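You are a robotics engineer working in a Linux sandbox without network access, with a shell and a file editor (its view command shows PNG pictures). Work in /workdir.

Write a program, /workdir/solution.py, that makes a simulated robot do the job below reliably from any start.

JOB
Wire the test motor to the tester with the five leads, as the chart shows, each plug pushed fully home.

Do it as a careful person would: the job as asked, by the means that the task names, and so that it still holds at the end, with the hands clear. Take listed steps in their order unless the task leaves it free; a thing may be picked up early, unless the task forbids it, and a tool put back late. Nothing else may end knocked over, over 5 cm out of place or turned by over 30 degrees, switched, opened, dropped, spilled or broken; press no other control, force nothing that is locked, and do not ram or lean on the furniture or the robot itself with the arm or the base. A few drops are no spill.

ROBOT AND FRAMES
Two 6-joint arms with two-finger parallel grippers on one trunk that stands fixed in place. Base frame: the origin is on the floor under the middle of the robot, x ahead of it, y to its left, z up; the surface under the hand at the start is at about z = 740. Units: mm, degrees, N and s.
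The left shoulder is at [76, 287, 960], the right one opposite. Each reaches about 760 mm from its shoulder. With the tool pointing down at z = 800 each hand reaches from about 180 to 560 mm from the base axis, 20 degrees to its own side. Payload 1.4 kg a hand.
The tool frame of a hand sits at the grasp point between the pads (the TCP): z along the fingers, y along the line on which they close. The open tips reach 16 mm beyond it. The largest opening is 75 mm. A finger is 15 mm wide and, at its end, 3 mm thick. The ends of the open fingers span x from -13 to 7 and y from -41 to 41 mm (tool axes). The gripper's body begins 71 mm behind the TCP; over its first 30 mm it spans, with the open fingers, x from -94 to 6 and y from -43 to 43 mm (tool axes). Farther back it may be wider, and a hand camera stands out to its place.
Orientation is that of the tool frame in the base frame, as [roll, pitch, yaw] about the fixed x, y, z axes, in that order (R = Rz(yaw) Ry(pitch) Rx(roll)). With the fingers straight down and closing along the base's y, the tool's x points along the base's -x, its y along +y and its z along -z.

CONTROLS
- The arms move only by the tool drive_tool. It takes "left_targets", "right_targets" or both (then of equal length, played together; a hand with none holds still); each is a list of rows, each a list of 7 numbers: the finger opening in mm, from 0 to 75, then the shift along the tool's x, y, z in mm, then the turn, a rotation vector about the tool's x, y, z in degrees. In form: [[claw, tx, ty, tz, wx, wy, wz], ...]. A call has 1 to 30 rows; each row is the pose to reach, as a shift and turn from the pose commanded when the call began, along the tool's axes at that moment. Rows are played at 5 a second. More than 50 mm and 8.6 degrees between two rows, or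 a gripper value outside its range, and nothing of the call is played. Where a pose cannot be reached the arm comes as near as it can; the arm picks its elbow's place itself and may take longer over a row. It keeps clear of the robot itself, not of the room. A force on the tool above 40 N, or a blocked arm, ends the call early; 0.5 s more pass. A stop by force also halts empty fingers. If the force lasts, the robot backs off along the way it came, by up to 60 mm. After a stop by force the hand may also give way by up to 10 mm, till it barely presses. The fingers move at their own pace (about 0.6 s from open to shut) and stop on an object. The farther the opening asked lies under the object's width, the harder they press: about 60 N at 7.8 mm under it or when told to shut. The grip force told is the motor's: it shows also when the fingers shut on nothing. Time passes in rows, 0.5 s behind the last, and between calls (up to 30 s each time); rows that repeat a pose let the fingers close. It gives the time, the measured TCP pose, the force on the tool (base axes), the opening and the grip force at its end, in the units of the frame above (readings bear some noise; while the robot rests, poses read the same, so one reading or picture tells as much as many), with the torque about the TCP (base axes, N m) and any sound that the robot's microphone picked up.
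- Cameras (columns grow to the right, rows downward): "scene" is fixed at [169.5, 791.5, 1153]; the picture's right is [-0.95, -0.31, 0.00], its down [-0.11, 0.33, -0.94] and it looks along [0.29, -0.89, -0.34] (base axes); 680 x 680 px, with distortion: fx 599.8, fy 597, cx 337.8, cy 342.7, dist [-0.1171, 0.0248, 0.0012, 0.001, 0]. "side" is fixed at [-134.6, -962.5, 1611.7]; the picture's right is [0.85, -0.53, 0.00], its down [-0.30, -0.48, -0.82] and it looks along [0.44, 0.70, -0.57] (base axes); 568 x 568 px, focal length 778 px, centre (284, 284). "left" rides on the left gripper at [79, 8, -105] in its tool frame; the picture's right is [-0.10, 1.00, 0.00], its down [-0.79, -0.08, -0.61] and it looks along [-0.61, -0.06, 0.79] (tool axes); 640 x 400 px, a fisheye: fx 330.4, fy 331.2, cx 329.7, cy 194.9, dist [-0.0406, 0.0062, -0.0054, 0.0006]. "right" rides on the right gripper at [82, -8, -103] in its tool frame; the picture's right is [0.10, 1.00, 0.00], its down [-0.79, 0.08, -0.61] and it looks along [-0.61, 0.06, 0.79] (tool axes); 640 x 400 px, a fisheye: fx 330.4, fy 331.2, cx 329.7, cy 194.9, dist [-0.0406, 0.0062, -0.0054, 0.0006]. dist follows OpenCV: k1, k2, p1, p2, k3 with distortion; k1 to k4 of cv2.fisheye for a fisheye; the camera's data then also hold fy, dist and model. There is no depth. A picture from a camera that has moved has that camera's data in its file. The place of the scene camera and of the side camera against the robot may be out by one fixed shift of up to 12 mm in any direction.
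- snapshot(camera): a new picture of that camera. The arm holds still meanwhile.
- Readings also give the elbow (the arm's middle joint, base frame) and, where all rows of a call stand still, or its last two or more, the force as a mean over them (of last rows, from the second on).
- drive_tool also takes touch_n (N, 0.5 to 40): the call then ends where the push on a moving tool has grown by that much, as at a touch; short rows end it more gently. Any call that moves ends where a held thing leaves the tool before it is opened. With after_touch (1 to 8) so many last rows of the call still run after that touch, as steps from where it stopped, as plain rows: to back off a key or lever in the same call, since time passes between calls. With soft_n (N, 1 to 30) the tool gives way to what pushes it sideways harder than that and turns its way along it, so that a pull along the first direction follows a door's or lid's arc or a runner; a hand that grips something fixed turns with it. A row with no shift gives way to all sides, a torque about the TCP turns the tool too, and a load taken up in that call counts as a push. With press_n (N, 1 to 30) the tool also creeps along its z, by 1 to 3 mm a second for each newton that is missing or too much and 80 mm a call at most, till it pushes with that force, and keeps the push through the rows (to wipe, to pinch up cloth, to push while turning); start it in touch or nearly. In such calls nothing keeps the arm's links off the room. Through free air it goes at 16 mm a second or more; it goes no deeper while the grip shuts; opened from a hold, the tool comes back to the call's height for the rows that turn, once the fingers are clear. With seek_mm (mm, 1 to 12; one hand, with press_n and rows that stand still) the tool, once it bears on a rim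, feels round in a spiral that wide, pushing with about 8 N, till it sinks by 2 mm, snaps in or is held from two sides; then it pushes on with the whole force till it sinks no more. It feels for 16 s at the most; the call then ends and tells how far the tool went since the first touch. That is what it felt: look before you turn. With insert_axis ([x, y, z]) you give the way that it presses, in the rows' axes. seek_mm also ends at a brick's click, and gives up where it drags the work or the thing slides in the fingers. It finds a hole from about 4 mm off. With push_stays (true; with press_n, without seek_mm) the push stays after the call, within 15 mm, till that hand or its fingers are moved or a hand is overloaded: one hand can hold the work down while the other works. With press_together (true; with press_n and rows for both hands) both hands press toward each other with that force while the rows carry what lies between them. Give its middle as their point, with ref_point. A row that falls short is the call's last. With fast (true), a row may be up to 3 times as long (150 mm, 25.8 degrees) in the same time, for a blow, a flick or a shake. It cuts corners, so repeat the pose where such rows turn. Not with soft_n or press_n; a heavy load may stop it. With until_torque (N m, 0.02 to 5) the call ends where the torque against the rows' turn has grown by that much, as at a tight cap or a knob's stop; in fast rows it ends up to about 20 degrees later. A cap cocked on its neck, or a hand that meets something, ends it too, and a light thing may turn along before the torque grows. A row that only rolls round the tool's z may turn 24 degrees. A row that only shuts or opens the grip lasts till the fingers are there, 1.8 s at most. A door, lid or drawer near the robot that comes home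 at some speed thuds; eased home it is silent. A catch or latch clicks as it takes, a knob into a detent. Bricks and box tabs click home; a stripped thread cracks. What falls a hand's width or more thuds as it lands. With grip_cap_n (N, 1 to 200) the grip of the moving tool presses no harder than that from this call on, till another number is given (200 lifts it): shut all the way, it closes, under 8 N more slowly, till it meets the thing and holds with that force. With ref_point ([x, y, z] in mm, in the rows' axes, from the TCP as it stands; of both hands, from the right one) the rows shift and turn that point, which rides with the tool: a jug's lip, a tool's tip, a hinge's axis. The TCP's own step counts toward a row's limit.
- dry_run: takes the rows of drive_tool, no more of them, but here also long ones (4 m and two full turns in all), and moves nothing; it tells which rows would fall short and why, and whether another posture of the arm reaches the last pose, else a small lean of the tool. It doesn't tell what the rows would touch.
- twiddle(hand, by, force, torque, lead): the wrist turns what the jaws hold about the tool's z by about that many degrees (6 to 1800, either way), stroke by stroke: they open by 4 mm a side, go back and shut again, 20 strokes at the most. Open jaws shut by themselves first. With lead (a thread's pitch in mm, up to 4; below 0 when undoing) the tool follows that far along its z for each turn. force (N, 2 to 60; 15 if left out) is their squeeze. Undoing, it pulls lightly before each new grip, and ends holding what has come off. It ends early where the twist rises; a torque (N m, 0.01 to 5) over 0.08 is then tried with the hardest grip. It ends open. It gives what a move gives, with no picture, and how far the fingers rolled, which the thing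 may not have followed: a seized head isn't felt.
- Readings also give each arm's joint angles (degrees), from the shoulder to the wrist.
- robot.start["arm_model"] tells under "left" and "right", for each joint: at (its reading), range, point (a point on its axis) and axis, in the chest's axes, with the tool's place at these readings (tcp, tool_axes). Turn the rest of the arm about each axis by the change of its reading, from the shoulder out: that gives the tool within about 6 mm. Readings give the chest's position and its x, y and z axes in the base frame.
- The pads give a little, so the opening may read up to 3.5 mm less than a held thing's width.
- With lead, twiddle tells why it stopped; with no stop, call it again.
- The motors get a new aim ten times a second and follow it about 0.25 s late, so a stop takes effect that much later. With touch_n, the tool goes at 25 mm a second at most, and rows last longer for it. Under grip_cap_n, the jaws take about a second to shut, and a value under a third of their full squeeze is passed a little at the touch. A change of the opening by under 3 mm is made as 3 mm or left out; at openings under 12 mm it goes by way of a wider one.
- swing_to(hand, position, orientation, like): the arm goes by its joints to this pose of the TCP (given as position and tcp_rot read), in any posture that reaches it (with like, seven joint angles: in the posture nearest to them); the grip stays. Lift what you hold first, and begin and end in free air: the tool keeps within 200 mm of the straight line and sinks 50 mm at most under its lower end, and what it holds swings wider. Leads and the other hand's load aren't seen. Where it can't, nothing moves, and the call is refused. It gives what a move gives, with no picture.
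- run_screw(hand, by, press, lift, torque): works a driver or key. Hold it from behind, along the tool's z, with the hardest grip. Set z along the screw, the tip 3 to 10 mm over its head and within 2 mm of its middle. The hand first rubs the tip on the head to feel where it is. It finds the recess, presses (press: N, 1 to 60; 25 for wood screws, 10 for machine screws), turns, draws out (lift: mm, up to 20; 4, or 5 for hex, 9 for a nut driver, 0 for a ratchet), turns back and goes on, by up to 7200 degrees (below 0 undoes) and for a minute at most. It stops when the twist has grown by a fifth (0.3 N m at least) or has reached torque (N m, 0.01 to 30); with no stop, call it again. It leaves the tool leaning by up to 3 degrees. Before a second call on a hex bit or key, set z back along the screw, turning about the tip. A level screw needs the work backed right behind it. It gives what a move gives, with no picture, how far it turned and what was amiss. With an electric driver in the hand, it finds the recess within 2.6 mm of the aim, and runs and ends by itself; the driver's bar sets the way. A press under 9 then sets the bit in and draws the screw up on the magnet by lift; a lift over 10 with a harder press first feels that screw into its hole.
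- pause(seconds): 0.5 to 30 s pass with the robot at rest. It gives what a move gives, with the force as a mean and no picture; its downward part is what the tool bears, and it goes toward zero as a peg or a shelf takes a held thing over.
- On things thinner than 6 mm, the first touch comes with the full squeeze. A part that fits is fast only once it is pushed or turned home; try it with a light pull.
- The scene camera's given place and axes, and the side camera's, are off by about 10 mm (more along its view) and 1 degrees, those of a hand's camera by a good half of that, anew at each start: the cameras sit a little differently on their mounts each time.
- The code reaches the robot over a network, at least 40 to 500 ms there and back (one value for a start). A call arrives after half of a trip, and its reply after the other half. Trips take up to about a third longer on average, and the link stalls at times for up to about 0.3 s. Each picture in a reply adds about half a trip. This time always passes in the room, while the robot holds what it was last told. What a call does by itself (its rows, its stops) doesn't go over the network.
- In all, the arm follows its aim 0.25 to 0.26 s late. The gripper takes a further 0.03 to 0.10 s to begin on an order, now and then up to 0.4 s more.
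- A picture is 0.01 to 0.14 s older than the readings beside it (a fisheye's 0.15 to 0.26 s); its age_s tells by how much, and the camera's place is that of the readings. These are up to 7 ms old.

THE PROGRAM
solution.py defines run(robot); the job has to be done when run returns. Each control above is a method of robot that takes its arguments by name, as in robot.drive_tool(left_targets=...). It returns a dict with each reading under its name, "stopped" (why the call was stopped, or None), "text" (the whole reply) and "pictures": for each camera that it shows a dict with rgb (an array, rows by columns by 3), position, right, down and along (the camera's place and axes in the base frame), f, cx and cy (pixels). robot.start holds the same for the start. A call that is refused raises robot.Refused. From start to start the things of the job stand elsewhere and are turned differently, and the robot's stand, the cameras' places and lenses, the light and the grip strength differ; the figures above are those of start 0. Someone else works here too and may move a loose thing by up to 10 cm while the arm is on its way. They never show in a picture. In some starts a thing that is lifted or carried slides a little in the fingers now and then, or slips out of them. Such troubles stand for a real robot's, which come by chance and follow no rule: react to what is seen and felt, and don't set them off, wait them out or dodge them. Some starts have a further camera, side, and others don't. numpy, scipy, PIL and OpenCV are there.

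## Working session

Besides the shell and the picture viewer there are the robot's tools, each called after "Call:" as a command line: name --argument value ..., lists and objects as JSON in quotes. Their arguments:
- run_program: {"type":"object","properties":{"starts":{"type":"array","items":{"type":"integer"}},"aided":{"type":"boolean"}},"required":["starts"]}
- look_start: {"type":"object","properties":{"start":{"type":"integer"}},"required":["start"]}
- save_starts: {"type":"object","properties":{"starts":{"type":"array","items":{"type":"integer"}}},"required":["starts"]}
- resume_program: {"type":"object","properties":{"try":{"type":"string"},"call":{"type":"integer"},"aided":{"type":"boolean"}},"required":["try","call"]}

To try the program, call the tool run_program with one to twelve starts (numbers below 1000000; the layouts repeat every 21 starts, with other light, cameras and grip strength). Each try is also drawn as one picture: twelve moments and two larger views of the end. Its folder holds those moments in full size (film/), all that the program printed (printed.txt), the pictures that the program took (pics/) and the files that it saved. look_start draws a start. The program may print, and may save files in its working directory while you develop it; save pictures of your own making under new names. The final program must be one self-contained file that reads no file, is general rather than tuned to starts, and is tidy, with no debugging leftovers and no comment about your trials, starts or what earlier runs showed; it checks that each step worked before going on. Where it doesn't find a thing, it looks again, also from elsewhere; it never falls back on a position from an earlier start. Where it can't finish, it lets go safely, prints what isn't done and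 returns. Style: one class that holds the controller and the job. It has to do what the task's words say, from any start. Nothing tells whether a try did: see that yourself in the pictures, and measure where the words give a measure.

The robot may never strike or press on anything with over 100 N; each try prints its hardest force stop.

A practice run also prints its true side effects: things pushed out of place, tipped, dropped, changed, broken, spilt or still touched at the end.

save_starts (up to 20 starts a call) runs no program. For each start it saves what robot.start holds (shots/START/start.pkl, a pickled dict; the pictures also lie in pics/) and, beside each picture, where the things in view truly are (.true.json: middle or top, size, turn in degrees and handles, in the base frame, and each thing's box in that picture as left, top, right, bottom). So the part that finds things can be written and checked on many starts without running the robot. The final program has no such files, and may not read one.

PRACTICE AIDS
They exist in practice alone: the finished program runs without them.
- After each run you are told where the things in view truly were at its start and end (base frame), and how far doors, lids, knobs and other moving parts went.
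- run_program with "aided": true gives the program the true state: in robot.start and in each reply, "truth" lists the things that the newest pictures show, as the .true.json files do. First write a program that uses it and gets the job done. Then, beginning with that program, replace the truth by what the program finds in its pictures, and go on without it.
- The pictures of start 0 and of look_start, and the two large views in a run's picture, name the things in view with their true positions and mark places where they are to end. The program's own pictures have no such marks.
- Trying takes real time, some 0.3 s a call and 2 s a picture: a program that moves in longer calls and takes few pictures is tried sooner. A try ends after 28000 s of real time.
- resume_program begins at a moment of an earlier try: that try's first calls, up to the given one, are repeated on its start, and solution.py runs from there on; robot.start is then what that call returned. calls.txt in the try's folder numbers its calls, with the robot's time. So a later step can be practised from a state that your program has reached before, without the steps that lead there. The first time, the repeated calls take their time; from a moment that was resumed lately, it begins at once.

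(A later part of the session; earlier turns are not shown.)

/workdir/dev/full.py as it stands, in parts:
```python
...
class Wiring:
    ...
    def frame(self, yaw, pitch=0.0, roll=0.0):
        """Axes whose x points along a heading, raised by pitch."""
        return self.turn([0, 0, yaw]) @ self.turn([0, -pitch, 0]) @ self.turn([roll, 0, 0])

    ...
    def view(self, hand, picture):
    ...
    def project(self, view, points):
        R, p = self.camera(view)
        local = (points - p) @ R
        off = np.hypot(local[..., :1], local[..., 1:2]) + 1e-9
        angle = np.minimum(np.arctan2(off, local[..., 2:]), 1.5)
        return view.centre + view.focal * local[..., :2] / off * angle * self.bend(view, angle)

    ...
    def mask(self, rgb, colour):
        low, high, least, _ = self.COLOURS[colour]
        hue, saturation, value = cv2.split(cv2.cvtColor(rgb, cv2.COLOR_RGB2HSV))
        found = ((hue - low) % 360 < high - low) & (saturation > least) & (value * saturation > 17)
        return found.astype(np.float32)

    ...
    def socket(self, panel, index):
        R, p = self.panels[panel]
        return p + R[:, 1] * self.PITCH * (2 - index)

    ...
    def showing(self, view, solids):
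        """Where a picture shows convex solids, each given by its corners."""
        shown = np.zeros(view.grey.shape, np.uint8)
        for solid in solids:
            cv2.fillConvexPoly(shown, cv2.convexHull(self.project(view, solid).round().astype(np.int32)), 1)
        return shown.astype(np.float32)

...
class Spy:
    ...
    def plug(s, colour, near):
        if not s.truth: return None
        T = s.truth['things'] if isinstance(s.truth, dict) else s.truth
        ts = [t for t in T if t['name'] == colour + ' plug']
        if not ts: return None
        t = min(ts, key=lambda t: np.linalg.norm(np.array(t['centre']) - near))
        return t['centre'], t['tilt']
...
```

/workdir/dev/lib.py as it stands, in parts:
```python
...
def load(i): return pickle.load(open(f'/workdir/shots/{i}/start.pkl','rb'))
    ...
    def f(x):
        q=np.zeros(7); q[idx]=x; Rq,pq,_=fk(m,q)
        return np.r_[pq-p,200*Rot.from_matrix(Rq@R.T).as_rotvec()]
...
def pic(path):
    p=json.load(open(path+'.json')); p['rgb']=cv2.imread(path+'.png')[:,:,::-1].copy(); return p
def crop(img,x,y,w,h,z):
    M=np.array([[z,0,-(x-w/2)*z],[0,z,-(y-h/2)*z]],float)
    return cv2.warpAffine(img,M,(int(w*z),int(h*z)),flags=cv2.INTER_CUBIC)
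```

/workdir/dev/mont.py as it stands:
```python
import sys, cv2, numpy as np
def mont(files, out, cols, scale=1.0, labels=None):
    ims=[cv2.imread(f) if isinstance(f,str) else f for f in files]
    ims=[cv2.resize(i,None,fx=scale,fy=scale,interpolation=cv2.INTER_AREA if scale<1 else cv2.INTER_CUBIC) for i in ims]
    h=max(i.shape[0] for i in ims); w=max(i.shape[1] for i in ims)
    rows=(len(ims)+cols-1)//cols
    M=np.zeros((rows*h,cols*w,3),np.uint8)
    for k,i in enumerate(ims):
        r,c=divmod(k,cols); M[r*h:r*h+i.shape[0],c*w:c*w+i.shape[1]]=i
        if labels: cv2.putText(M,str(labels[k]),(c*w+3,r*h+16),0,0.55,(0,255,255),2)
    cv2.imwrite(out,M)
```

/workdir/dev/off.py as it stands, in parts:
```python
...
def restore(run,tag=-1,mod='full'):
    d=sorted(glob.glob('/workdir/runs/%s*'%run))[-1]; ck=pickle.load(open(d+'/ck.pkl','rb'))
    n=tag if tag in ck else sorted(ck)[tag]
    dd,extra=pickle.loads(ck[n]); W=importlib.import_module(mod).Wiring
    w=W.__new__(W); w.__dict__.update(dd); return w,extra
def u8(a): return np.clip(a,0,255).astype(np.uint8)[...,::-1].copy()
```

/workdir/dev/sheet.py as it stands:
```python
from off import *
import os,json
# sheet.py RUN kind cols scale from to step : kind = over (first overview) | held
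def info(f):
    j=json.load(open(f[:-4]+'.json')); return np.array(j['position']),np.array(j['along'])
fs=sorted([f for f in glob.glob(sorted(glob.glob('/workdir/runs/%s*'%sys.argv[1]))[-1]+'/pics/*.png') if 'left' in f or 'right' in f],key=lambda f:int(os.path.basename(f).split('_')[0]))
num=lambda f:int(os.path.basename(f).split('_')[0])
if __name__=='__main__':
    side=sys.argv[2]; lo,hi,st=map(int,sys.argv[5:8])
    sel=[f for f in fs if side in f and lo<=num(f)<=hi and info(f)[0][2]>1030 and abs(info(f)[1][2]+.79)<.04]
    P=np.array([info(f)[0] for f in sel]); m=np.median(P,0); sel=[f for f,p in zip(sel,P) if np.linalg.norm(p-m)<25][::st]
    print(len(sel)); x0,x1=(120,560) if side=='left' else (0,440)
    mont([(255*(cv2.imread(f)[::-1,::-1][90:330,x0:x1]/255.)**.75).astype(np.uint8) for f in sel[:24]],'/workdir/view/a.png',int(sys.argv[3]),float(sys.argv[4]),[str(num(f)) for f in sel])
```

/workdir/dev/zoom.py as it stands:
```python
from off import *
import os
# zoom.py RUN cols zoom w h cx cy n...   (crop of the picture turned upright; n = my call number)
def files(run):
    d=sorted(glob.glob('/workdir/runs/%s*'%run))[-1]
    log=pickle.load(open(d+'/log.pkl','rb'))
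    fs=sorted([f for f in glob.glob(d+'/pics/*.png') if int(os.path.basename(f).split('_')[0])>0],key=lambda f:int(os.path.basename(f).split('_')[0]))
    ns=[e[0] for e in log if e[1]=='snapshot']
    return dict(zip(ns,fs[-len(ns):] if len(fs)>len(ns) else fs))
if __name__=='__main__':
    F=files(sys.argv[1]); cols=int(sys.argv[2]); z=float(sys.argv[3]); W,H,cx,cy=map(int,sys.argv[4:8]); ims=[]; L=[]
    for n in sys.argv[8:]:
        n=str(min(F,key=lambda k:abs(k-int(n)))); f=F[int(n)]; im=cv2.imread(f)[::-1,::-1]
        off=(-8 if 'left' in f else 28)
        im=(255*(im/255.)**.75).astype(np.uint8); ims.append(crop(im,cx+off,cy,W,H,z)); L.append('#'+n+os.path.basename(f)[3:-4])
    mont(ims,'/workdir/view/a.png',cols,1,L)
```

Call:
run_program --starts '[244,245,246,247,248,249,250,251,254,255,257,258]'

```text
start 244: the program ran to its end; ended at 865 s after 542 calls; force stops 0; side effects: none; picture: runs/046_start244/film.png
truly, at the start (base frame, mm): brown lead middle [497.0, -62.0, 743.0]; brown plug middle [490.0, 211.0, 746.0], turned -1.0 degrees; brown plug middle [494.0, -334.0, 746.0], turned 179.0 degrees; blue lead middle [282.0, -73.0, 742.0]; blue plug middle [279.0, 201.0, 746.0], turned -10.0 degrees; blue plug middle [284.0, -347.0, 746.0], turned -167.0 degrees; green lead middle [487.0, 34.0, 742.0]; green plug middle [547.0, 299.0, 746.0], turned -18.0 degrees; green plug middle [472.0, -230.0, 746.0], turned 11.0 degrees; red lead middle [365.0, -137.0, 743.0]; red plug middle [308.0, 121.0, 746.0], turned 30.0 degrees; red plug middle [387.0, -404.0, 746.0], turned -168.0 degrees; yellow lead middle [364.0, 13.0, 743.0]; yellow plug middle [329.0, 282.0, 746.0], turned -173.0 degrees; yellow plug middle [390.0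, -257.0, 746.0], turned 1.0 degrees
truly, at the end (base frame, mm): brown lead middle [406.0, -7.0, 758.0]; brown plug middle [519.0, 175.0, 785.0], turned 79.0 degrees; brown plug middle [519.0, -142.0, 785.0], turned 89.0 degrees; blue lead middle [384.0, 9.0, 759.0]; blue plug middle [519.0, 130.0, 785.0], turned -89.0 degrees; blue plug middle [519.0, -97.0, 785.0], turned -107.0 degrees; green lead middle [415.0, -80.0, 756.0]; green plug middle [519.0, 85.0, 785.0], turned 90.0 degrees; green plug middle [519.0, -277.0, 785.0], turned 79.0 degrees; red lead middle [393.0, -110.0, 760.0]; red plug middle [519.0, 40.0, 785.0], turned -89.0 degrees; red plug middle [519.0, -232.0, 785.0], turned 91.0 degrees; yellow lead middle [379.0, -95.0, 757.0]; yellow plug middle [519.0, -5.0, 785.0], turned 89.0 degrees; yellow plug middle [519.0, -187.0, 785.0], turned 89.0 degrees; yellow t-shirt middle [525.0, -686.0, 775.0], its own corners (two of the hem, then the upper outer ends) [[530.0, -606.0, 742.0], [548.0, -682.0, 741.0], [427.0, -703.0, 741.0], [598.0, -626.0, 743.0]], the middle of its top edge [472.0, -778.0, 742.0], 17% lying open

start 245: the program ran to its end; ended at 844 s after 464 calls; force stops 0; side effects: none; picture: runs/046_start245/film.png
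truly, at the start (base frame, mm): brown lead middle [462.0, -63.0, 743.0]; brown plug middle [414.0, 206.0, 746.0], turned -1.0 degrees; brown plug middle [522.0, -330.0, 746.0], turned -177.0 degrees; blue lead middle [292.0, -168.0, 742.0]; blue plug middle [282.0, 105.0, 746.0], turned -12.0 degrees; blue plug middle [302.0, -442.0, 746.0], turned -162.0 degrees; green lead middle [495.0, -198.0, 742.0]; green plug middle [499.0, 76.0, 746.0], turned -7.0 degrees; green plug middle [491.0, -472.0, 746.0], turned -165.0 degrees; red lead middle [319.0, 21.0, 742.0]; red plug middle [286.0, 293.0, 746.0], turned -37.0 degrees; red plug middle [353.0, -251.0, 746.0], turned -137.0 degrees; yellow lead middle [371.0, -144.0, 742.0]; yellow plug middle [368.0, 130.0, 746.0], turned -162.0 degrees; yellow plug middle [373.0, -418.0, 746.0], turned -11.0 degrees
truly, at the end (base frame, mm): brown lead middle [398.0, -39.0, 758.0]; brown plug middle [519.0, 125.0, 785.0], turned 90.0 degrees; brown plug middle [519.0, -192.0, 785.0], turned 91.0 degrees; blue lead middle [384.0, -40.0, 759.0]; blue plug middle [519.0, 80.0, 785.0], turned -90.0 degrees; blue plug middle [519.0, -147.0, 785.0], turned -129.0 degrees; green lead middle [409.0, -146.0, 757.0]; green plug middle [519.0, 35.0, 785.0], turned -126.0 degrees; green plug middle [519.0, -327.0, 785.0], turned 93.0 degrees; red lead middle [388.0, -145.0, 760.0]; red plug middle [519.0, -10.0, 785.0], turned 93.0 degrees; red plug middle [519.0, -282.0, 785.0], turned 88.0 degrees; yellow lead middle [380.0, -157.0, 759.0]; yellow plug middle [519.0, -55.0, 785.0], turned -99.0 degrees; yellow plug middle [519.0, -237.0, 785.0], turned 107.0 degrees; yellow t-shirt middle [525.0, -736.0, 775.0], its own corners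 (two of the hem, then the upper outer ends) [[530.0, -656.0, 742.0], [548.0, -731.0, 741.0], [427.0, -753.0, 741.0], [598.0, -676.0, 743.0]], the middle of its top edge [473.0, -828.0, 742.0], 17% lying open

start 246: the program ran to its end; ended at 1074 s after 563 calls; force stops 0; side effects: none; picture: runs/046_start246/film.png
truly, at the start (base frame, mm): brown lead middle [366.0, -91.0, 743.0]; brown plug middle [359.0, 183.0, 746.0], turned -178.0 degrees; brown plug middle [368.0, -365.0, 746.0], turned -2.0 degrees; blue lead middle [255.0, -80.0, 742.0]; blue plug middle [250.0, 194.0, 746.0], turned -10.0 degrees; blue plug middle [261.0, -354.0, 746.0], turned -166.0 degrees; green lead middle [467.0, 35.0, 742.0]; green plug middle [493.0, 307.0, 746.0], turned -21.0 degrees; green plug middle [446.0, -238.0, 746.0], turned -170.0 degrees; red lead middle [365.0, 81.0, 742.0]; red plug middle [431.0, 347.0, 746.0], turned -23.0 degrees; red plug middle [296.0, -184.0, 746.0], turned -175.0 degrees; yellow lead middle [297.0, 70.0, 743.0]; yellow plug middle [266.0, 335.0, 746.0], turned -172.0 degrees; yellow plug middle [358.0, -187.0, 746.0], turned 10.0 degrees
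truly, at the end (base frame, mm): brown lead middle [354.0, 13.0, 758.0]; brown plug middle [469.0, 175.0, 785.0], turned 90.0 degrees; brown plug middle [469.0, -142.0, 785.0], turned -89.0 degrees; blue lead middle [348.0, -26.0, 760.0]; blue plug middle [469.0, 130.0, 785.0], turned -90.0 degrees; blue plug middle [469.0, -97.0, 785.0], turned 93.0 degrees; green lead middle [366.0, -74.0, 758.0]; green plug middle [469.0, 85.0, 785.0], turned 89.0 degrees; green plug middle [469.0, -277.0, 785.0], turned 85.0 degrees; red lead middle [364.0, -57.0, 757.0]; red plug middle [469.0, 40.0, 785.0], turned 89.0 degrees; red plug middle [469.0, -232.0, 785.0], turned 51.0 degrees; yellow lead middle [337.0, -62.0, 759.0]; yellow plug middle [469.0, -5.0, 785.0], turned 108.0 degrees; yellow plug middle [469.0, -187.0, 785.0], turned 85.0 degrees; yellow t-shirt middle [475.0, -686.0, 775.0], its own corners (two of the hem, then the upper outer ends) [[480.0, -606.0, 742.0], [498.0, -681.0, 741.0], [377.0, -703.0, 741.0], [548.0, -626.0, 743.0]], the middle of its top edge [423.0, -778.0, 742.0], 17% lying open

start 247: the program ran to its end; ended at 2311 s after 1083 calls; force stops 0; side effects: none; picture: runs/046_start247/film.png
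truly, at the start (base frame, mm): brown lead middle [507.0, -58.0, 742.0]; brown plug middle [511.0, 215.0, 746.0], turned -19.0 degrees; brown plug middle [519.0, -332.0, 746.0], turned -19.0 degrees; blue lead middle [330.0, -205.0, 742.0]; blue plug middle [316.0, 68.0, 746.0], turned -11.0 degrees; blue plug middle [344.0, -479.0, 746.0], turned -161.0 degrees; green lead middle [473.0, -162.0, 742.0]; green plug middle [446.0, 111.0, 746.0], turned -3.0 degrees; green plug middle [500.0, -435.0, 746.0], turned -158.0 degrees; red lead middle [279.0, -30.0, 742.0]; red plug middle [277.0, 244.0, 746.0], turned -44.0 degrees; red plug middle [281.0, -304.0, 746.0], turned -144.0 degrees; yellow lead middle [395.0, -160.0, 742.0]; yellow plug middle [399.0, 114.0, 746.0], turned -164.0 degrees; yellow plug middle [389.0, -434.0, 746.0], turned -13.0 degrees
truly, at the end (base frame, mm): brown lead middle [416.0, -48.0, 757.0]; brown plug middle [519.0, 125.0, 785.0], turned 90.0 degrees; brown plug middle [519.0, -192.0, 785.0], turned 85.0 degrees; blue lead middle [384.0, -37.0, 759.0]; blue plug middle [519.0, 80.0, 785.0], turned 91.0 degrees; blue plug middle [519.0, -147.0, 785.0], turned 90.0 degrees; green lead middle [408.0, -146.0, 758.0]; green plug middle [519.0, 35.0, 785.0], turned -95.0 degrees; green plug middle [519.0, -327.0, 785.0], turned 67.0 degrees; red lead middle [392.0, -131.0, 760.0]; red plug middle [519.0, -10.0, 785.0], turned -72.0 degrees; red plug middle [519.0, -282.0, 785.0], turned 83.0 degrees; yellow lead middle [380.0, -149.0, 758.0]; yellow plug middle [519.0, -55.0, 785.0], turned 120.0 degrees; yellow plug middle [519.0, -237.0, 785.0], turned 90.0 degrees; yellow t-shirt middle [525.0, -736.0, 775.0], its own corners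 (two of the hem, then the upper outer ends) [[530.0, -656.0, 742.0], [548.0, -732.0, 741.0], [427.0, -753.0, 741.0], [598.0, -676.0, 743.0]], the middle of its top edge [472.0, -828.0, 742.0], 17% lying open

start 248: the program ran to its end; ended at 1585 s after 788 calls; force stops 0; side effects: none; picture: runs/046_start248/film.png
truly, at the start (base frame, mm): brown lead middle [362.0, 127.0, 742.0]; brown plug middle [370.0, 400.0, 746.0], turned -26.0 degrees; brown plug middle [354.0, -147.0, 746.0], turned -39.0 degrees; blue lead middle [237.0, -7.0, 742.0]; blue plug middle [234.0, 267.0, 746.0], turned -13.0 degrees; blue plug middle [241.0, -281.0, 746.0], turned -163.0 degrees; green lead middle [438.0, 131.0, 742.0]; green plug middle [441.0, 405.0, 746.0], turned -9.0 degrees; green plug middle [436.0, -143.0, 746.0], turned -162.0 degrees; red lead middle [401.0, 51.0, 742.0]; red plug middle [414.0, 325.0, 746.0], turned -47.0 degrees; red plug middle [389.0, -222.0, 746.0], turned -147.0 degrees; yellow lead middle [311.0, -18.0, 742.0]; yellow plug middle [344.0, 254.0, 746.0], turned -170.0 degrees; yellow plug middle [278.0, -289.0, 746.0], turned -19.0 degrees; yellow t-shirt middle [475.0, -586.0, 775.0], its own corners (two of the hem, then the upper outer ends) [[480.0, -506.0, 742.0], [498.0, -582.0, 741.0], [377.0, -603.0, 741.0], [548.0, -526.0, 743.0]], the middle of its top edge [422.0, -678.0, 742.0], 17% lying open
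truly, at the end (base frame, mm): brown lead middle [347.0, 113.0, 758.0]; brown plug middle [469.0, 275.0, 785.0], turned 82.0 degrees; brown plug middle [469.0, -42.0, 785.0], turned -88.0 degrees; blue lead middle [337.0, 91.0, 758.0]; blue plug middle [469.0, 230.0, 785.0], turned 80.0 degrees; blue plug middle [469.0, 3.0, 785.0], turned 78.0 degrees; green lead middle [364.0, 17.0, 757.0]; green plug middle [469.0, 185.0, 785.0], turned 90.0 degrees; green plug middle [469.0, -177.0, 785.0], turned 89.0 degrees; red lead middle [369.0, 44.0, 760.0]; red plug middle [469.0, 140.0, 785.0], turned -74.0 degrees; red plug middle [469.0, -132.0, 785.0], turned 90.0 degrees; yellow lead middle [329.0, 2.0, 761.0]; yellow plug middle [469.0, 95.0, 785.0], turned -41.0 degrees; yellow plug middle [469.0, -87.0, 785.0], turned 80.0 degrees; yellow t-shirt middle [475.0, -586.0, 775.0], its own corners (two of the hem, then the upper outer ends) [[480.0, -506.0, 742.0], [498.0, -582.0, 741.0], [377.0, -603.0, 741.0], [548.0, -526.0, 743.0]], the middle of its top edge [422.0, -678.0, 742.0], 17% lying open

start 249: the program ran to its end; ended at 916 s after 513 calls; force stops 0; side effects: none; picture: runs/046_start249/film.png
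truly, at the start (base frame, mm): brown lead middle [423.0, -36.0, 742.0]; brown plug middle [418.0, 238.0, 746.0], turned -169.0 degrees; brown plug middle [426.0, -310.0, 747.0], turned 8.0 degrees; blue lead middle [305.0, -20.0, 742.0]; blue plug middle [312.0, 253.0, 746.0], turned -16.0 degrees; blue plug middle [298.0, -294.0, 746.0], turned -165.0 degrees; green lead middle [497.0, -19.0, 742.0]; green plug middle [477.0, 254.0, 746.0], turned -4.0 degrees; green plug middle [519.0, -292.0, 746.0], turned -158.0 degrees; red lead middle [374.0, 24.0, 742.0]; red plug middle [386.0, 297.0, 746.0], turned -24.0 degrees; red plug middle [363.0, -250.0, 746.0], turned -150.0 degrees; yellow lead middle [415.0, -168.0, 742.0]; yellow plug middle [400.0, 105.0, 746.0], turned -172.0 degrees; yellow plug middle [437.0, -441.0, 746.0], turned -8.0 degrees
truly, at the end (base frame, mm): brown lead middle [398.0, 9.0, 759.0]; brown plug middle [519.0, 175.0, 785.0], turned 88.0 degrees; brown plug middle [519.0, -142.0, 785.0], turned 86.0 degrees; blue lead middle [383.0, 13.0, 760.0]; blue plug middle [519.0, 130.0, 785.0], turned 85.0 degrees; blue plug middle [519.0, -97.0, 785.0], turned -90.0 degrees; green lead middle [409.0, -90.0, 757.0]; green plug middle [519.0, 85.0, 785.0], turned 99.0 degrees; green plug middle [519.0, -277.0, 785.0], turned -90.0 degrees; red lead middle [390.0, -85.0, 757.0]; red plug middle [519.0, 40.0, 785.0], turned 87.0 degrees; red plug middle [519.0, -232.0, 785.0], turned 71.0 degrees; yellow lead middle [413.0, -113.0, 761.0]; yellow plug middle [519.0, -5.0, 785.0], turned -90.0 degrees; yellow plug middle [519.0, -187.0, 785.0], turned -90.0 degrees; yellow t-shirt middle [525.0, -686.0, 775.0], its own corners (two of the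 hem, then the upper outer ends) [[530.0, -606.0, 742.0], [548.0, -682.0, 741.0], [427.0, -703.0, 741.0], [598.0, -626.0, 743.0]], the middle of its top edge [472.0, -778.0, 742.0], 17% lying open

start 250: the program ran to its end; ended at 1014 s after 572 calls; force stops 0; side effects: none; picture: runs/046_start250/film.png
truly, at the start (base frame, mm): brown lead middle [360.0, 131.0, 744.0]; brown plug middle [336.0, 403.0, 746.0], turned 3.0 degrees; brown plug middle [375.0, -141.0, 746.0], turned -177.0 degrees; blue lead middle [309.0, -94.0, 743.0]; blue plug middle [418.0, 145.0, 747.0], turned 41.0 degrees; blue plug middle [260.0, -363.0, 746.0], turned 179.0 degrees; green lead middle [457.0, -86.0, 742.0]; green plug middle [450.0, 188.0, 746.0], turned -5.0 degrees; green plug middle [465.0, -360.0, 746.0], turned -160.0 degrees; red lead middle [345.0, 89.0, 745.0]; red plug middle [404.0, 353.0, 746.0], turned 167.0 degrees; red plug middle [272.0, -173.0, 746.0], turned -5.0 degrees; yellow lead middle [348.0, 11.0, 747.0]; yellow plug middle [358.0, 285.0, 746.0], turned 6.0 degrees; yellow plug middle [322.0, -262.0, 746.0], turned 176.0 degrees
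truly, at the end (base frame, mm): brown lead middle [368.0, 66.0, 770.0]; brown plug middle [469.0, 225.0, 785.0], turned -90.0 degrees; brown plug middle [469.0, -92.0, 785.0], turned -90.0 degrees; blue lead middle [358.0, 16.0, 759.0]; blue plug middle [469.0, 180.0, 785.0], turned 91.0 degrees; blue plug middle [469.0, -47.0, 785.0], turned 91.0 degrees; green lead middle [373.0, -56.0, 756.0]; green plug middle [469.0, 135.0, 785.0], turned -90.0 degrees; green plug middle [469.0, -227.0, 785.0], turned -103.0 degrees; red lead middle [358.0, -10.0, 761.0]; red plug middle [469.0, 90.0, 785.0], turned 89.0 degrees; red plug middle [469.0, -182.0, 785.0], turned 90.0 degrees; yellow lead middle [349.0, -32.0, 757.0]; yellow plug middle [469.0, 45.0, 785.0], turned -89.0 degrees; yellow plug middle [469.0, -137.0, 785.0], turned -90.0 degrees; yellow t-shirt middle [475.0, -636.0, 775.0], its own corners (two of the hem, then the upper outer ends) [[480.0, -556.0, 742.0], [498.0, -632.0, 741.0], [377.0, -653.0, 741.0], [548.0, -576.0, 743.0]], the middle of its top edge [422.0, -728.0, 742.0], 17% lying open

start 251: the program ran to its end; ended at 1211 s after 644 calls; force stops 0; side effects: none; picture: runs/046_start251/film.png
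truly, at the start (base frame, mm): brown lead middle [496.0, -130.0, 742.0]; brown plug middle [496.0, 144.0, 746.0], turned -25.0 degrees; brown plug middle [495.0, -404.0, 746.0], turned -156.0 degrees; blue lead middle [295.0, -42.0, 742.0]; blue plug middle [296.0, 232.0, 746.0], turned -14.0 degrees; blue plug middle [295.0, -316.0, 746.0], turned -164.0 degrees; green lead middle [454.0, -66.0, 742.0]; green plug middle [461.0, 208.0, 746.0], turned -9.0 degrees; green plug middle [484.0, -335.0, 746.0], turned 15.0 degrees; red lead middle [350.0, -39.0, 742.0]; red plug middle [353.0, 235.0, 746.0], turned -45.0 degrees; red plug middle [348.0, -313.0, 746.0], turned -145.0 degrees; yellow lead middle [403.0, -158.0, 742.0]; yellow plug middle [362.0, 113.0, 746.0], turned -162.0 degrees; yellow plug middle [445.0, -428.0, 746.0], turned 9.0 degrees
truly, at the end (base frame, mm): brown lead middle [410.0, -8.0, 758.0]; brown plug middle [519.0, 175.0, 785.0], turned -90.0 degrees; brown plug middle [519.0, -142.0, 785.0], turned -91.0 degrees; blue lead middle [385.0, 12.0, 759.0]; blue plug middle [519.0, 130.0, 785.0], turned 88.0 degrees; blue plug middle [519.0, -97.0, 785.0], turned -89.0 degrees; green lead middle [417.0, -77.0, 755.0]; green plug middle [519.0, 85.0, 785.0], turned 91.0 degrees; green plug middle [519.0, -277.0, 785.0], turned -27.0 degrees; red lead middle [396.0, -66.0, 760.0]; red plug middle [519.0, 40.0, 785.0], turned 81.0 degrees; red plug middle [519.0, -232.0, 785.0], turned 81.0 degrees; yellow lead middle [382.0, -118.0, 759.0]; yellow plug middle [519.0, -5.0, 785.0], turned -73.0 degrees; yellow plug middle [519.0, -187.0, 785.0], turned 100.0 degrees; yellow t-shirt middle [525.0, -686.0, 775.0], its own corners (two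 of the hem, then the upper outer ends) [[530.0, -606.0, 742.0], [548.0, -682.0, 741.0], [427.0, -703.0, 741.0], [598.0, -626.0, 743.0]], the middle of its top edge [472.0, -778.0, 742.0], 17% lying open

start 254: the program ran to its end; ended at 1148 s after 573 calls; force stops 0; side effects: none; picture: runs/046_start254/film.png
truly, at the start (base frame, mm): brown lead middle [378.0, -31.0, 742.0]; brown plug middle [352.0, 242.0, 746.0], turned -19.0 degrees; brown plug middle [403.0, -303.0, 746.0], turned -32.0 degrees; blue lead middle [192.0, -171.0, 742.0]; blue plug middle [179.0, 103.0, 746.0], turned -9.0 degrees; blue plug middle [206.0, -445.0, 746.0], turned -148.0 degrees; green lead middle [364.0, -182.0, 742.0]; green plug middle [353.0, 92.0, 746.0], turned -6.0 degrees; green plug middle [376.0, -456.0, 746.0], turned -160.0 degrees; red lead middle [250.0, -74.0, 743.0]; red plug middle [258.0, 199.0, 746.0], turned -178.0 degrees; red plug middle [201.0, -338.0, 750.0], turned -37.0 degrees; yellow lead middle [265.0, -163.0, 743.0]; yellow plug middle [288.0, 107.0, 746.0], turned -7.0 degrees; yellow plug middle [247.0, -435.0, 746.0], turned -19.0 degrees
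truly, at the end (base frame, mm): brown lead middle [301.0, -83.0, 757.0]; brown plug middle [419.0, 75.0, 785.0], turned 104.0 degrees; brown plug middle [419.0, -242.0, 785.0], turned 136.0 degrees; blue lead middle [289.0, -114.0, 759.0]; blue plug middle [419.0, 30.0, 785.0], turned 87.0 degrees; blue plug middle [419.0, -197.0, 785.0], turned -87.0 degrees; green lead middle [311.0, -196.0, 758.0]; green plug middle [419.0, -15.0, 785.0], turned 140.0 degrees; green plug middle [419.0, -377.0, 785.0], turned 90.0 degrees; red lead middle [300.0, -164.0, 759.0]; red plug middle [419.0, -60.0, 785.0], turned 89.0 degrees; red plug middle [419.0, -332.0, 785.0], turned 90.0 degrees; yellow lead middle [281.0, -184.0, 758.0]; yellow plug middle [419.0, -105.0, 785.0], turned 89.0 degrees; yellow plug middle [419.0, -287.0, 785.0], turned -149.0 degrees; yellow t-shirt middle [425.0, -786.0, 775.0], its own corners (two of the hem, then the upper outer ends) [[430.0, -706.0, 742.0], [448.0, -781.0, 741.0], [327.0, -803.0, 741.0], [498.0, -726.0, 743.0]], the middle of its top edge [373.0, -878.0, 742.0], 17% lying open

start 255: the program ran to its end; ended at 3399 s after 1856 calls; force stops 11, the hardest at 40 N; side effects: none; picture: runs/046_start255/film.png
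truly, at the start (base frame, mm): brown lead middle [410.0, -254.0, 742.0]; brown plug middle [387.0, 19.0, 746.0], turned -161.0 degrees; brown plug middle [431.0, -526.0, 746.0], turned -4.0 degrees; blue lead middle [241.0, -79.0, 742.0]; blue plug middle [281.0, 192.0, 746.0], turned -22.0 degrees; blue plug middle [203.0, -350.0, 746.0], turned -172.0 degrees; green lead middle [370.0, -113.0, 742.0]; green plug middle [345.0, 160.0, 746.0], turned -3.0 degrees; green plug middle [380.0, -387.0, 746.0], turned -170.0 degrees; red lead middle [202.0, -169.0, 742.0]; red plug middle [220.0, 104.0, 746.0], turned -48.0 degrees; red plug middle [183.0, -443.0, 746.0], turned -148.0 degrees; yellow lead middle [319.0, -230.0, 742.0]; yellow plug middle [279.0, 41.0, 746.0], turned -155.0 degrees; yellow plug middle [358.0, -502.0, 746.0], turned -3.0 degrees
truly, at the end (base frame, mm): brown lead middle [321.0, -119.0, 757.0]; brown plug middle [419.0, 75.0, 785.0], turned -94.0 degrees; brown plug middle [419.0, -242.0, 785.0], turned -89.0 degrees; blue lead middle [283.0, -87.0, 759.0]; blue plug middle [419.0, 30.0, 785.0], turned 92.0 degrees; blue plug middle [419.0, -197.0, 785.0], turned 89.0 degrees; green lead middle [314.0, -179.0, 755.0]; green plug middle [416.0, -15.0, 785.0], turned 92.0 degrees; green plug middle [419.0, -377.0, 785.0], turned 77.0 degrees; red lead middle [359.0, -157.0, 762.0]; red plug middle [418.0, 69.0, 750.0], turned -3.0 degrees; red plug middle [418.0, -332.0, 785.0], turned 96.0 degrees; yellow lead middle [279.0, -192.0, 757.0]; yellow plug middle [419.0, -105.0, 785.0], turned -98.0 degrees; yellow plug middle [419.0, -287.0, 785.0], turned 88.0 degrees; yellow t-shirt middle [425.0, -786.0, 775.0], its own corners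 (two of the hem, then the upper outer ends) [[430.0, -706.0, 742.0], [448.0, -782.0, 741.0], [327.0, -803.0, 741.0], [498.0, -726.0, 743.0]], the middle of its top edge [372.0, -878.0, 742.0], 17% lying open
Not done: socket 4 from the left on the tester has no plug fully home.
Not done: socket 3 from the left on the tester has no plug fully home.

start 257: the program ran to its end; ended at 1629 s after 780 calls; force stops 0; side effects: none; picture: runs/046_start257/film.png
truly, at the start (base frame, mm): brown lead middle [314.0, -15.0, 743.0]; brown plug middle [307.0, 252.0, 746.0], turned 1.0 degrees; brown plug middle [303.0, -282.0, 746.0], turned 173.0 degrees; blue lead middle [182.0, -90.0, 742.0]; blue plug middle [185.0, 184.0, 746.0], turned -15.0 degrees; blue plug middle [179.0, -364.0, 746.0], turned -164.0 degrees; green lead middle [370.0, -152.0, 744.0]; green plug middle [395.0, 118.0, 746.0], turned -4.0 degrees; green plug middle [342.0, -421.0, 746.0], turned 180.0 degrees; red lead middle [249.0, -149.0, 742.0]; red plug middle [246.0, 125.0, 746.0], turned -172.0 degrees; red plug middle [253.0, -423.0, 746.0], turned -154.0 degrees; yellow lead middle [294.0, -52.0, 745.0]; yellow plug middle [253.0, 210.0, 746.0], turned 179.0 degrees; yellow plug middle [370.0, -310.0, 747.0], turned 9.0 degrees
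truly, at the end (base frame, mm): brown lead middle [298.0, -44.0, 759.0]; brown plug middle [419.0, 125.0, 785.0], turned 93.0 degrees; brown plug middle [419.0, -192.0, 785.0], turned 156.0 degrees; blue lead middle [288.0, -60.0, 759.0]; blue plug middle [419.0, 80.0, 785.0], turned -90.0 degrees; blue plug middle [419.0, -147.0, 785.0], turned 89.0 degrees; green lead middle [310.0, -148.0, 757.0]; green plug middle [419.0, 35.0, 785.0], turned 92.0 degrees; green plug middle [419.0, -327.0, 785.0], turned 87.0 degrees; red lead middle [289.0, -149.0, 760.0]; red plug middle [419.0, -10.0, 785.0], turned -93.0 degrees; red plug middle [419.0, -282.0, 785.0], turned 93.0 degrees; yellow lead middle [299.0, -100.0, 762.0]; yellow plug middle [419.0, -55.0, 785.0], turned -90.0 degrees; yellow plug middle [419.0, -237.0, 785.0], turned -128.0 degrees; yellow t-shirt middle [425.0, -736.0, 775.0], its own corners (two of the hem, then the upper outer ends) [[430.0, -656.0, 742.0], [448.0, -732.0, 741.0], [327.0, -753.0, 741.0], [498.0, -676.0, 743.0]], the middle of its top edge [372.0, -828.0, 742.0], 17% lying open

start 258: the program ran to its end; ended at 939 s after 514 calls; force stops 0; side effects: none; picture: runs/046_start258/film.png
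truly, at the start (base frame, mm): brown lead middle [500.0, -168.0, 742.0]; brown plug middle [523.0, 103.0, 746.0], turned -10.0 degrees; brown plug middle [487.0, -441.0, 746.0], turned -156.0 degrees; blue lead middle [293.0, 4.0, 742.0]; blue plug middle [297.0, 278.0, 746.0], turned -15.0 degrees; blue plug middle [288.0, -270.0, 746.0], turned -165.0 degrees; green lead middle [485.0, 11.0, 743.0]; green plug middle [537.0, 279.0, 746.0], turned -13.0 degrees; green plug middle [435.0, -259.0, 746.0], turned 173.0 degrees; red lead middle [329.0, -100.0, 742.0]; red plug middle [329.0, 174.0, 746.0], turned -44.0 degrees; red plug middle [329.0, -374.0, 746.0], turned -144.0 degrees; yellow lead middle [435.0, 46.0, 742.0]; yellow plug middle [379.0, 313.0, 746.0], turned -155.0 degrees; yellow plug middle [489.0, -222.0, 746.0], turned 4.0 degrees
truly, at the end (base frame, mm): brown lead middle [417.0, -10.0, 759.0]; brown plug middle [519.0, 175.0, 785.0], turned -96.0 degrees; brown plug middle [519.0, -142.0, 785.0], turned 90.0 degrees; blue lead middle [385.0, -4.0, 759.0]; blue plug middle [519.0, 130.0, 785.0], turned -82.0 degrees; blue plug middle [519.0, -97.0, 785.0], turned -88.0 degrees; green lead middle [411.0, -83.0, 756.0]; green plug middle [519.0, 85.0, 785.0], turned -85.0 degrees; green plug middle [519.0, -277.0, 785.0], turned 80.0 degrees; red lead middle [388.0, -98.0, 759.0]; red plug middle [519.0, 40.0, 785.0], turned -91.0 degrees; red plug middle [519.0, -232.0, 785.0], turned 95.0 degrees; yellow lead middle [415.0, -36.0, 761.0]; yellow plug middle [519.0, -5.0, 785.0], turned -67.0 degrees; yellow plug middle [519.0, -187.0, 785.0], turned 78.0 degrees; yellow t-shirt middle [525.0, -686.0, 775.0], its own corners (two of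 the hem, then the upper outer ends) [[530.0, -606.0, 742.0], [548.0, -682.0, 741.0], [427.0, -703.0, 741.0], [598.0, -626.0, 743.0]], the middle of its top edge [472.0, -778.0, 742.0], 17% lying open
```

```bash
cd /workdir
grep -n -i "stop\|force" runs/046_start255/calls.txt | head -20; tail -3 runs/046_start255/calls.txt; ls runs/046_start255/film
```

```text
1854 3392.3 s snapshot
1855 3393.5 s swing_to
1856 3398.9 s drive_tool
00_0s.png
01_75s.png
02_161s.png
03_328s.png
04_619s.png
05_851s.png
06_1169s.png
07_1598s.png
08_2182s.png
09_2548s.png
10_2983s.png
11_3399s.png
```

View /workdir/runs/046_start255/film.png

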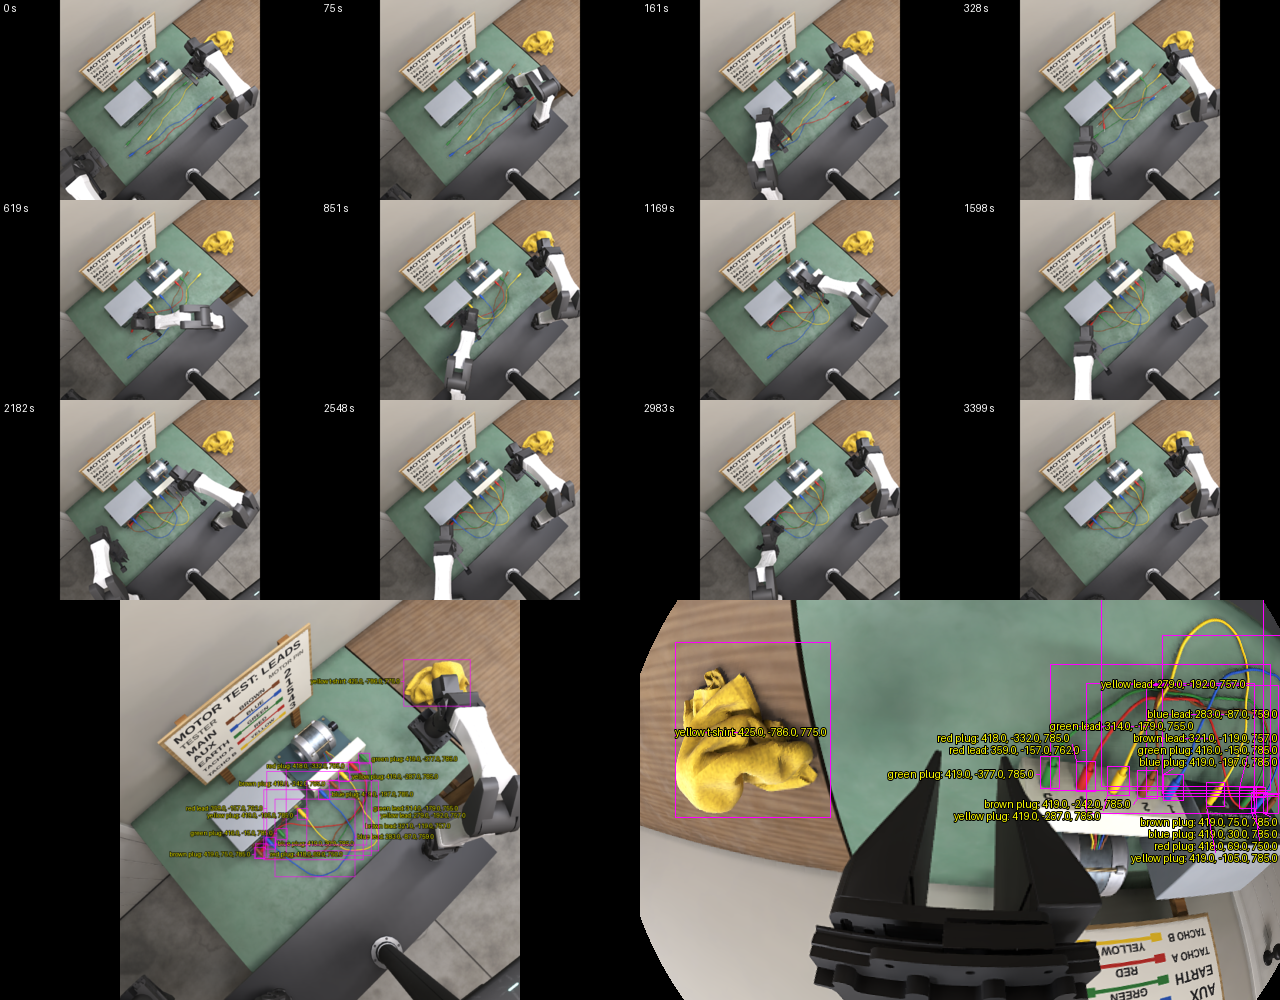

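```bash
cd /workdir/dev; python3 sheet.py 046_start255 left 5 0.72 0 1300 1
```

```text
38
```

View /workdir/view/a.png

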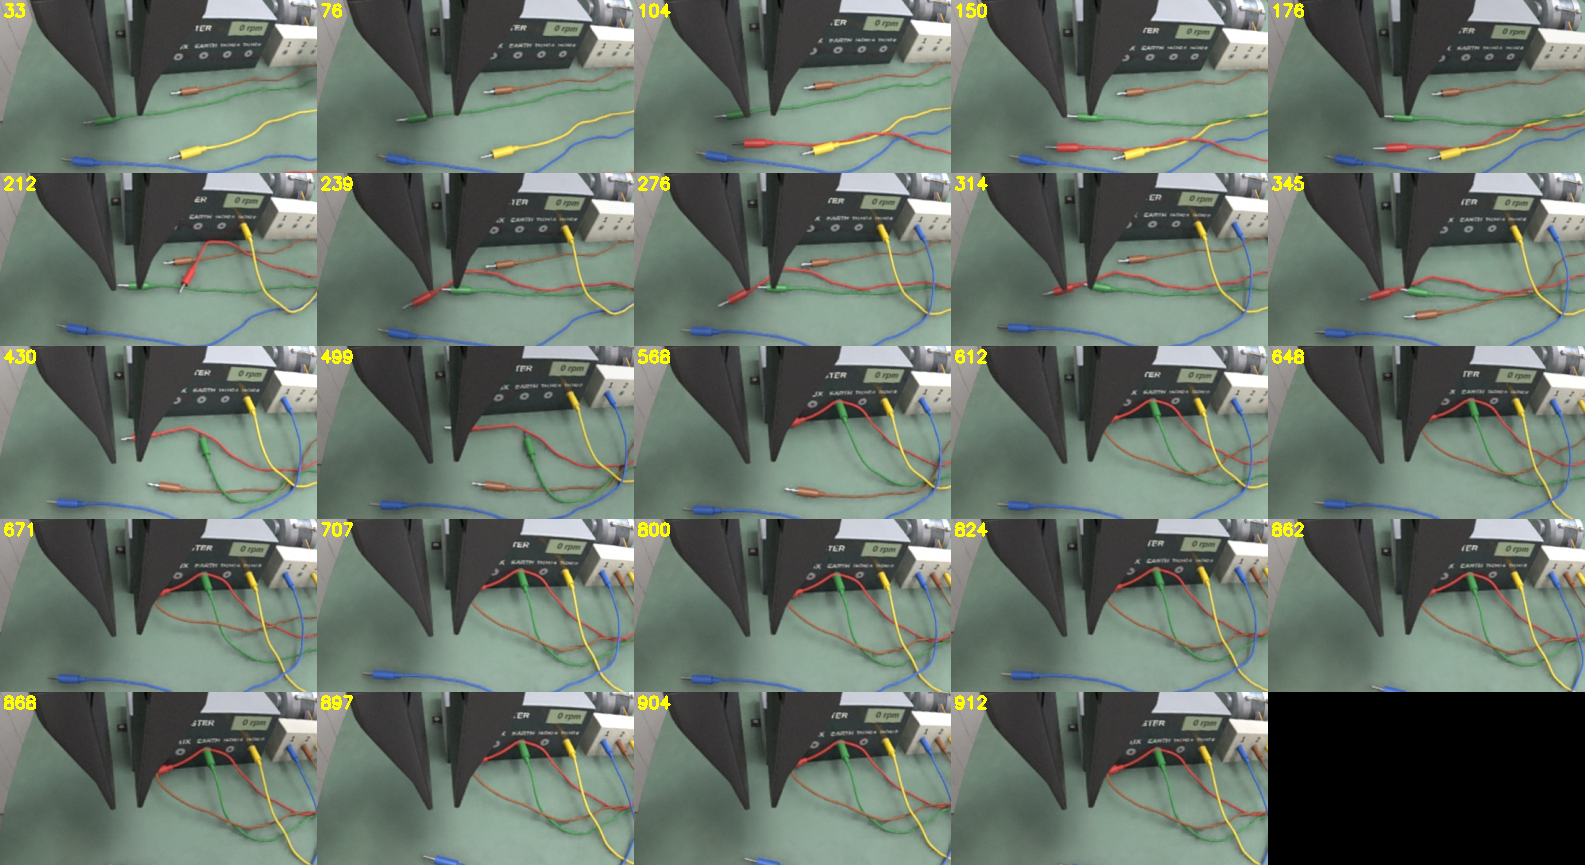

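```bash
cd /workdir/dev; python3 - <<'E'
from off import *
import os,json
num=lambda f:int(os.path.basename(f).split('_')[0])
fs=sorted([f for f in glob.glob('/workdir/runs/046_start255/pics/*.png') if 'left' in f or 'right' in f],key=num)
def info(f):
    j=json.load(open(f[:-4]+'.json')); return np.array(j['position']),np.array(j['along'])
sel=[f for f in fs if 345<num(f)<568 and info(f)[0][2]<985 and abs(info(f)[0][1]-20)<110]
print([(num(f),'left' in f) for f in sel])
s=sel[:24]
mont([crop((255*(cv2.imread(f)[::-1,::-1]/255.)**.7).astype(np.uint8),(312 if 'left' in f else 348),215,170,170,1.5) for f in s],'/workdir/view/a.png',6,1,[os.path.basename(f) for f in s])
E
```

```text
[(349, False), (361, False), (366, False), (368, False), (370, False), (372, False), (374, False), (376, False), (378, False), (385, False), (395, False), (406, False), (434, True), (440, True), (444, True), (447, True), (449, True), (457, True), (467, True), (477, True), (505, True), (512, True), (516, True), (518, True), (520, True), (523, True), (525, True), (527, True), (535, True), (545, True), (556, True), (565, True)]
```

View /workdir/view/a.png

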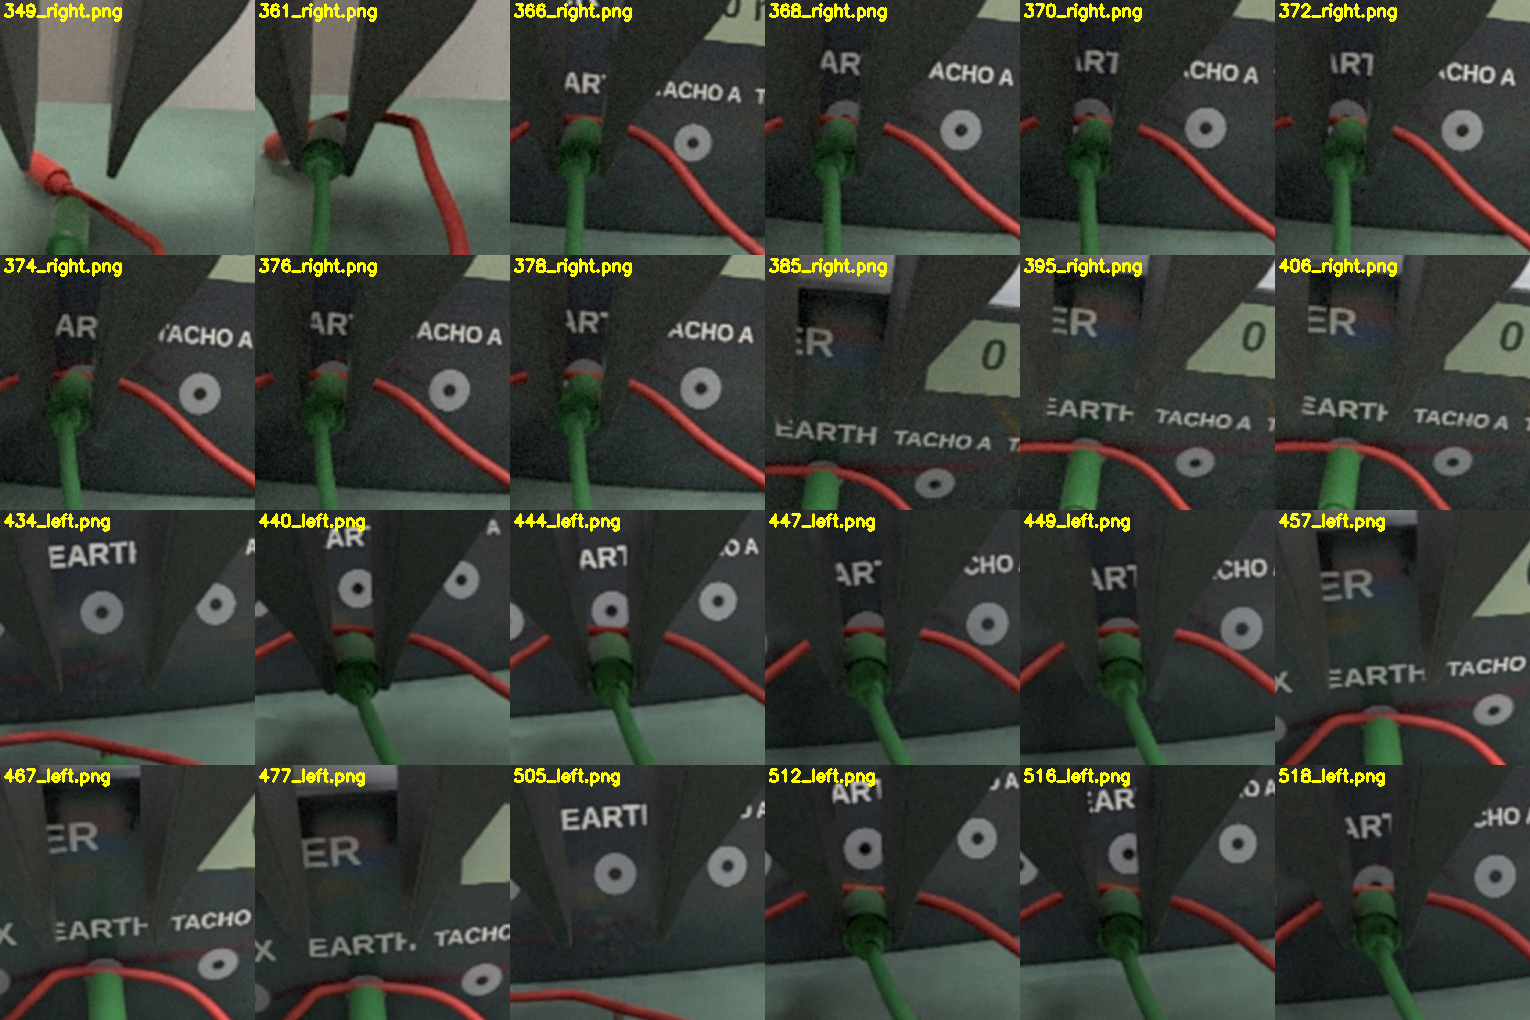

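```bash
cd /workdir/dev
cat > t74.py <<'E'
# foreign leads over the front of a spotted plug
from off import *
from zoom import files
import re,itertools,os
from multiprocessing import Pool
def over(w,view,colour,plug):
    zone=w.showing(view,[plug[1]+np.array(list(itertools.product((5,31),(-3,3),(0,7))))@plug[0].T])
    out={}
    for other in set(w.COLOURS)-{colour}:
        m=cv2.morphologyEx(w.mask(view.rgb,other),cv2.MORPH_OPEN,np.ones((3,3)))
        out[other]=float((m*zone).sum()/max(zone.sum(),1))
    return out,zone
def one(d):
    run=os.path.basename(d); res=[]
    try: w,_=restore(run,0)
    except Exception as e: return res
    log={e[0]:e for e in pickle.load(open(d+'/log.pkl','rb'))}; F=files(run); colour=None
    for l in open(d+'/notes.txt'):
        m=re.match(r'#(\d+) PLAN (\w+)',l)
        if m: colour=m[2]
        m=re.match(r'#(\d+) spot ([\d.]+) ([\d.]+) \S+ \((\S+) (\S+) (\S+) y(\S+) p(\S+?)\)',l)
        if m and float(m[2])>.42:
            n=int(m[1]); k=max(i for i in log if i<n and 'left_position' in log[i][3] and log[i][1]!='snapshot'); w.state=log[k][3]
            h=log[n][2]['camera']; v=w.view(h,pic(F[n][:-4])); R=w.frame(float(m[7]),float(m[8])); p=np.array([float(m[i]) for i in (4,5,6)])-2*R[:,0]
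            o,z=over(w,v,colour,(R,p)); c=max(o,key=o.get)
            im=None
            if o[c]>0.02:
                rgb=255*(np.clip(v.rgb,0,255)/255)**.7; rgb[(cv2.dilate(z,np.ones((3,3)))-z)>0]=255; q=w.project(v,p+12*R[:,0])
                im=crop(u8(rgb),q[0],q[1],80,80,2)[::-1,::-1].copy()
            res.append((run,n,colour,c,o[c],im))
    return res
if __name__=='__main__':
    ds=[d for r in sys.argv[1:] for d in sorted(glob.glob('/workdir/runs/%s_*'%r))]
    R=[x for r in Pool(8).map(one,ds) for x in r]; pickle.dump(R,open('/tmp/t74.pkl','wb'))
    print(len(R),[(t,sum(x[4]>t for x in R)) for t in (.02,.05,.1,.15,.2,.3)])
    S=sorted([x for x in R if x[5] is not None],key=lambda x:-x[4])[:50]
    mont([x[5] for x in S],'/workdir/view/a.png',10,1,['%s %s>%s %.2f'%(x[0][-3:],x[3][:2],x[2][:2],x[4]) for x in S])
E
timeout 550 python3 t74.py 040 042 043 045
```

```text
645 [(0.02, 37), (0.05, 29), (0.1, 25), (0.15, 20), (0.2, 7), (0.3, 3)]
```

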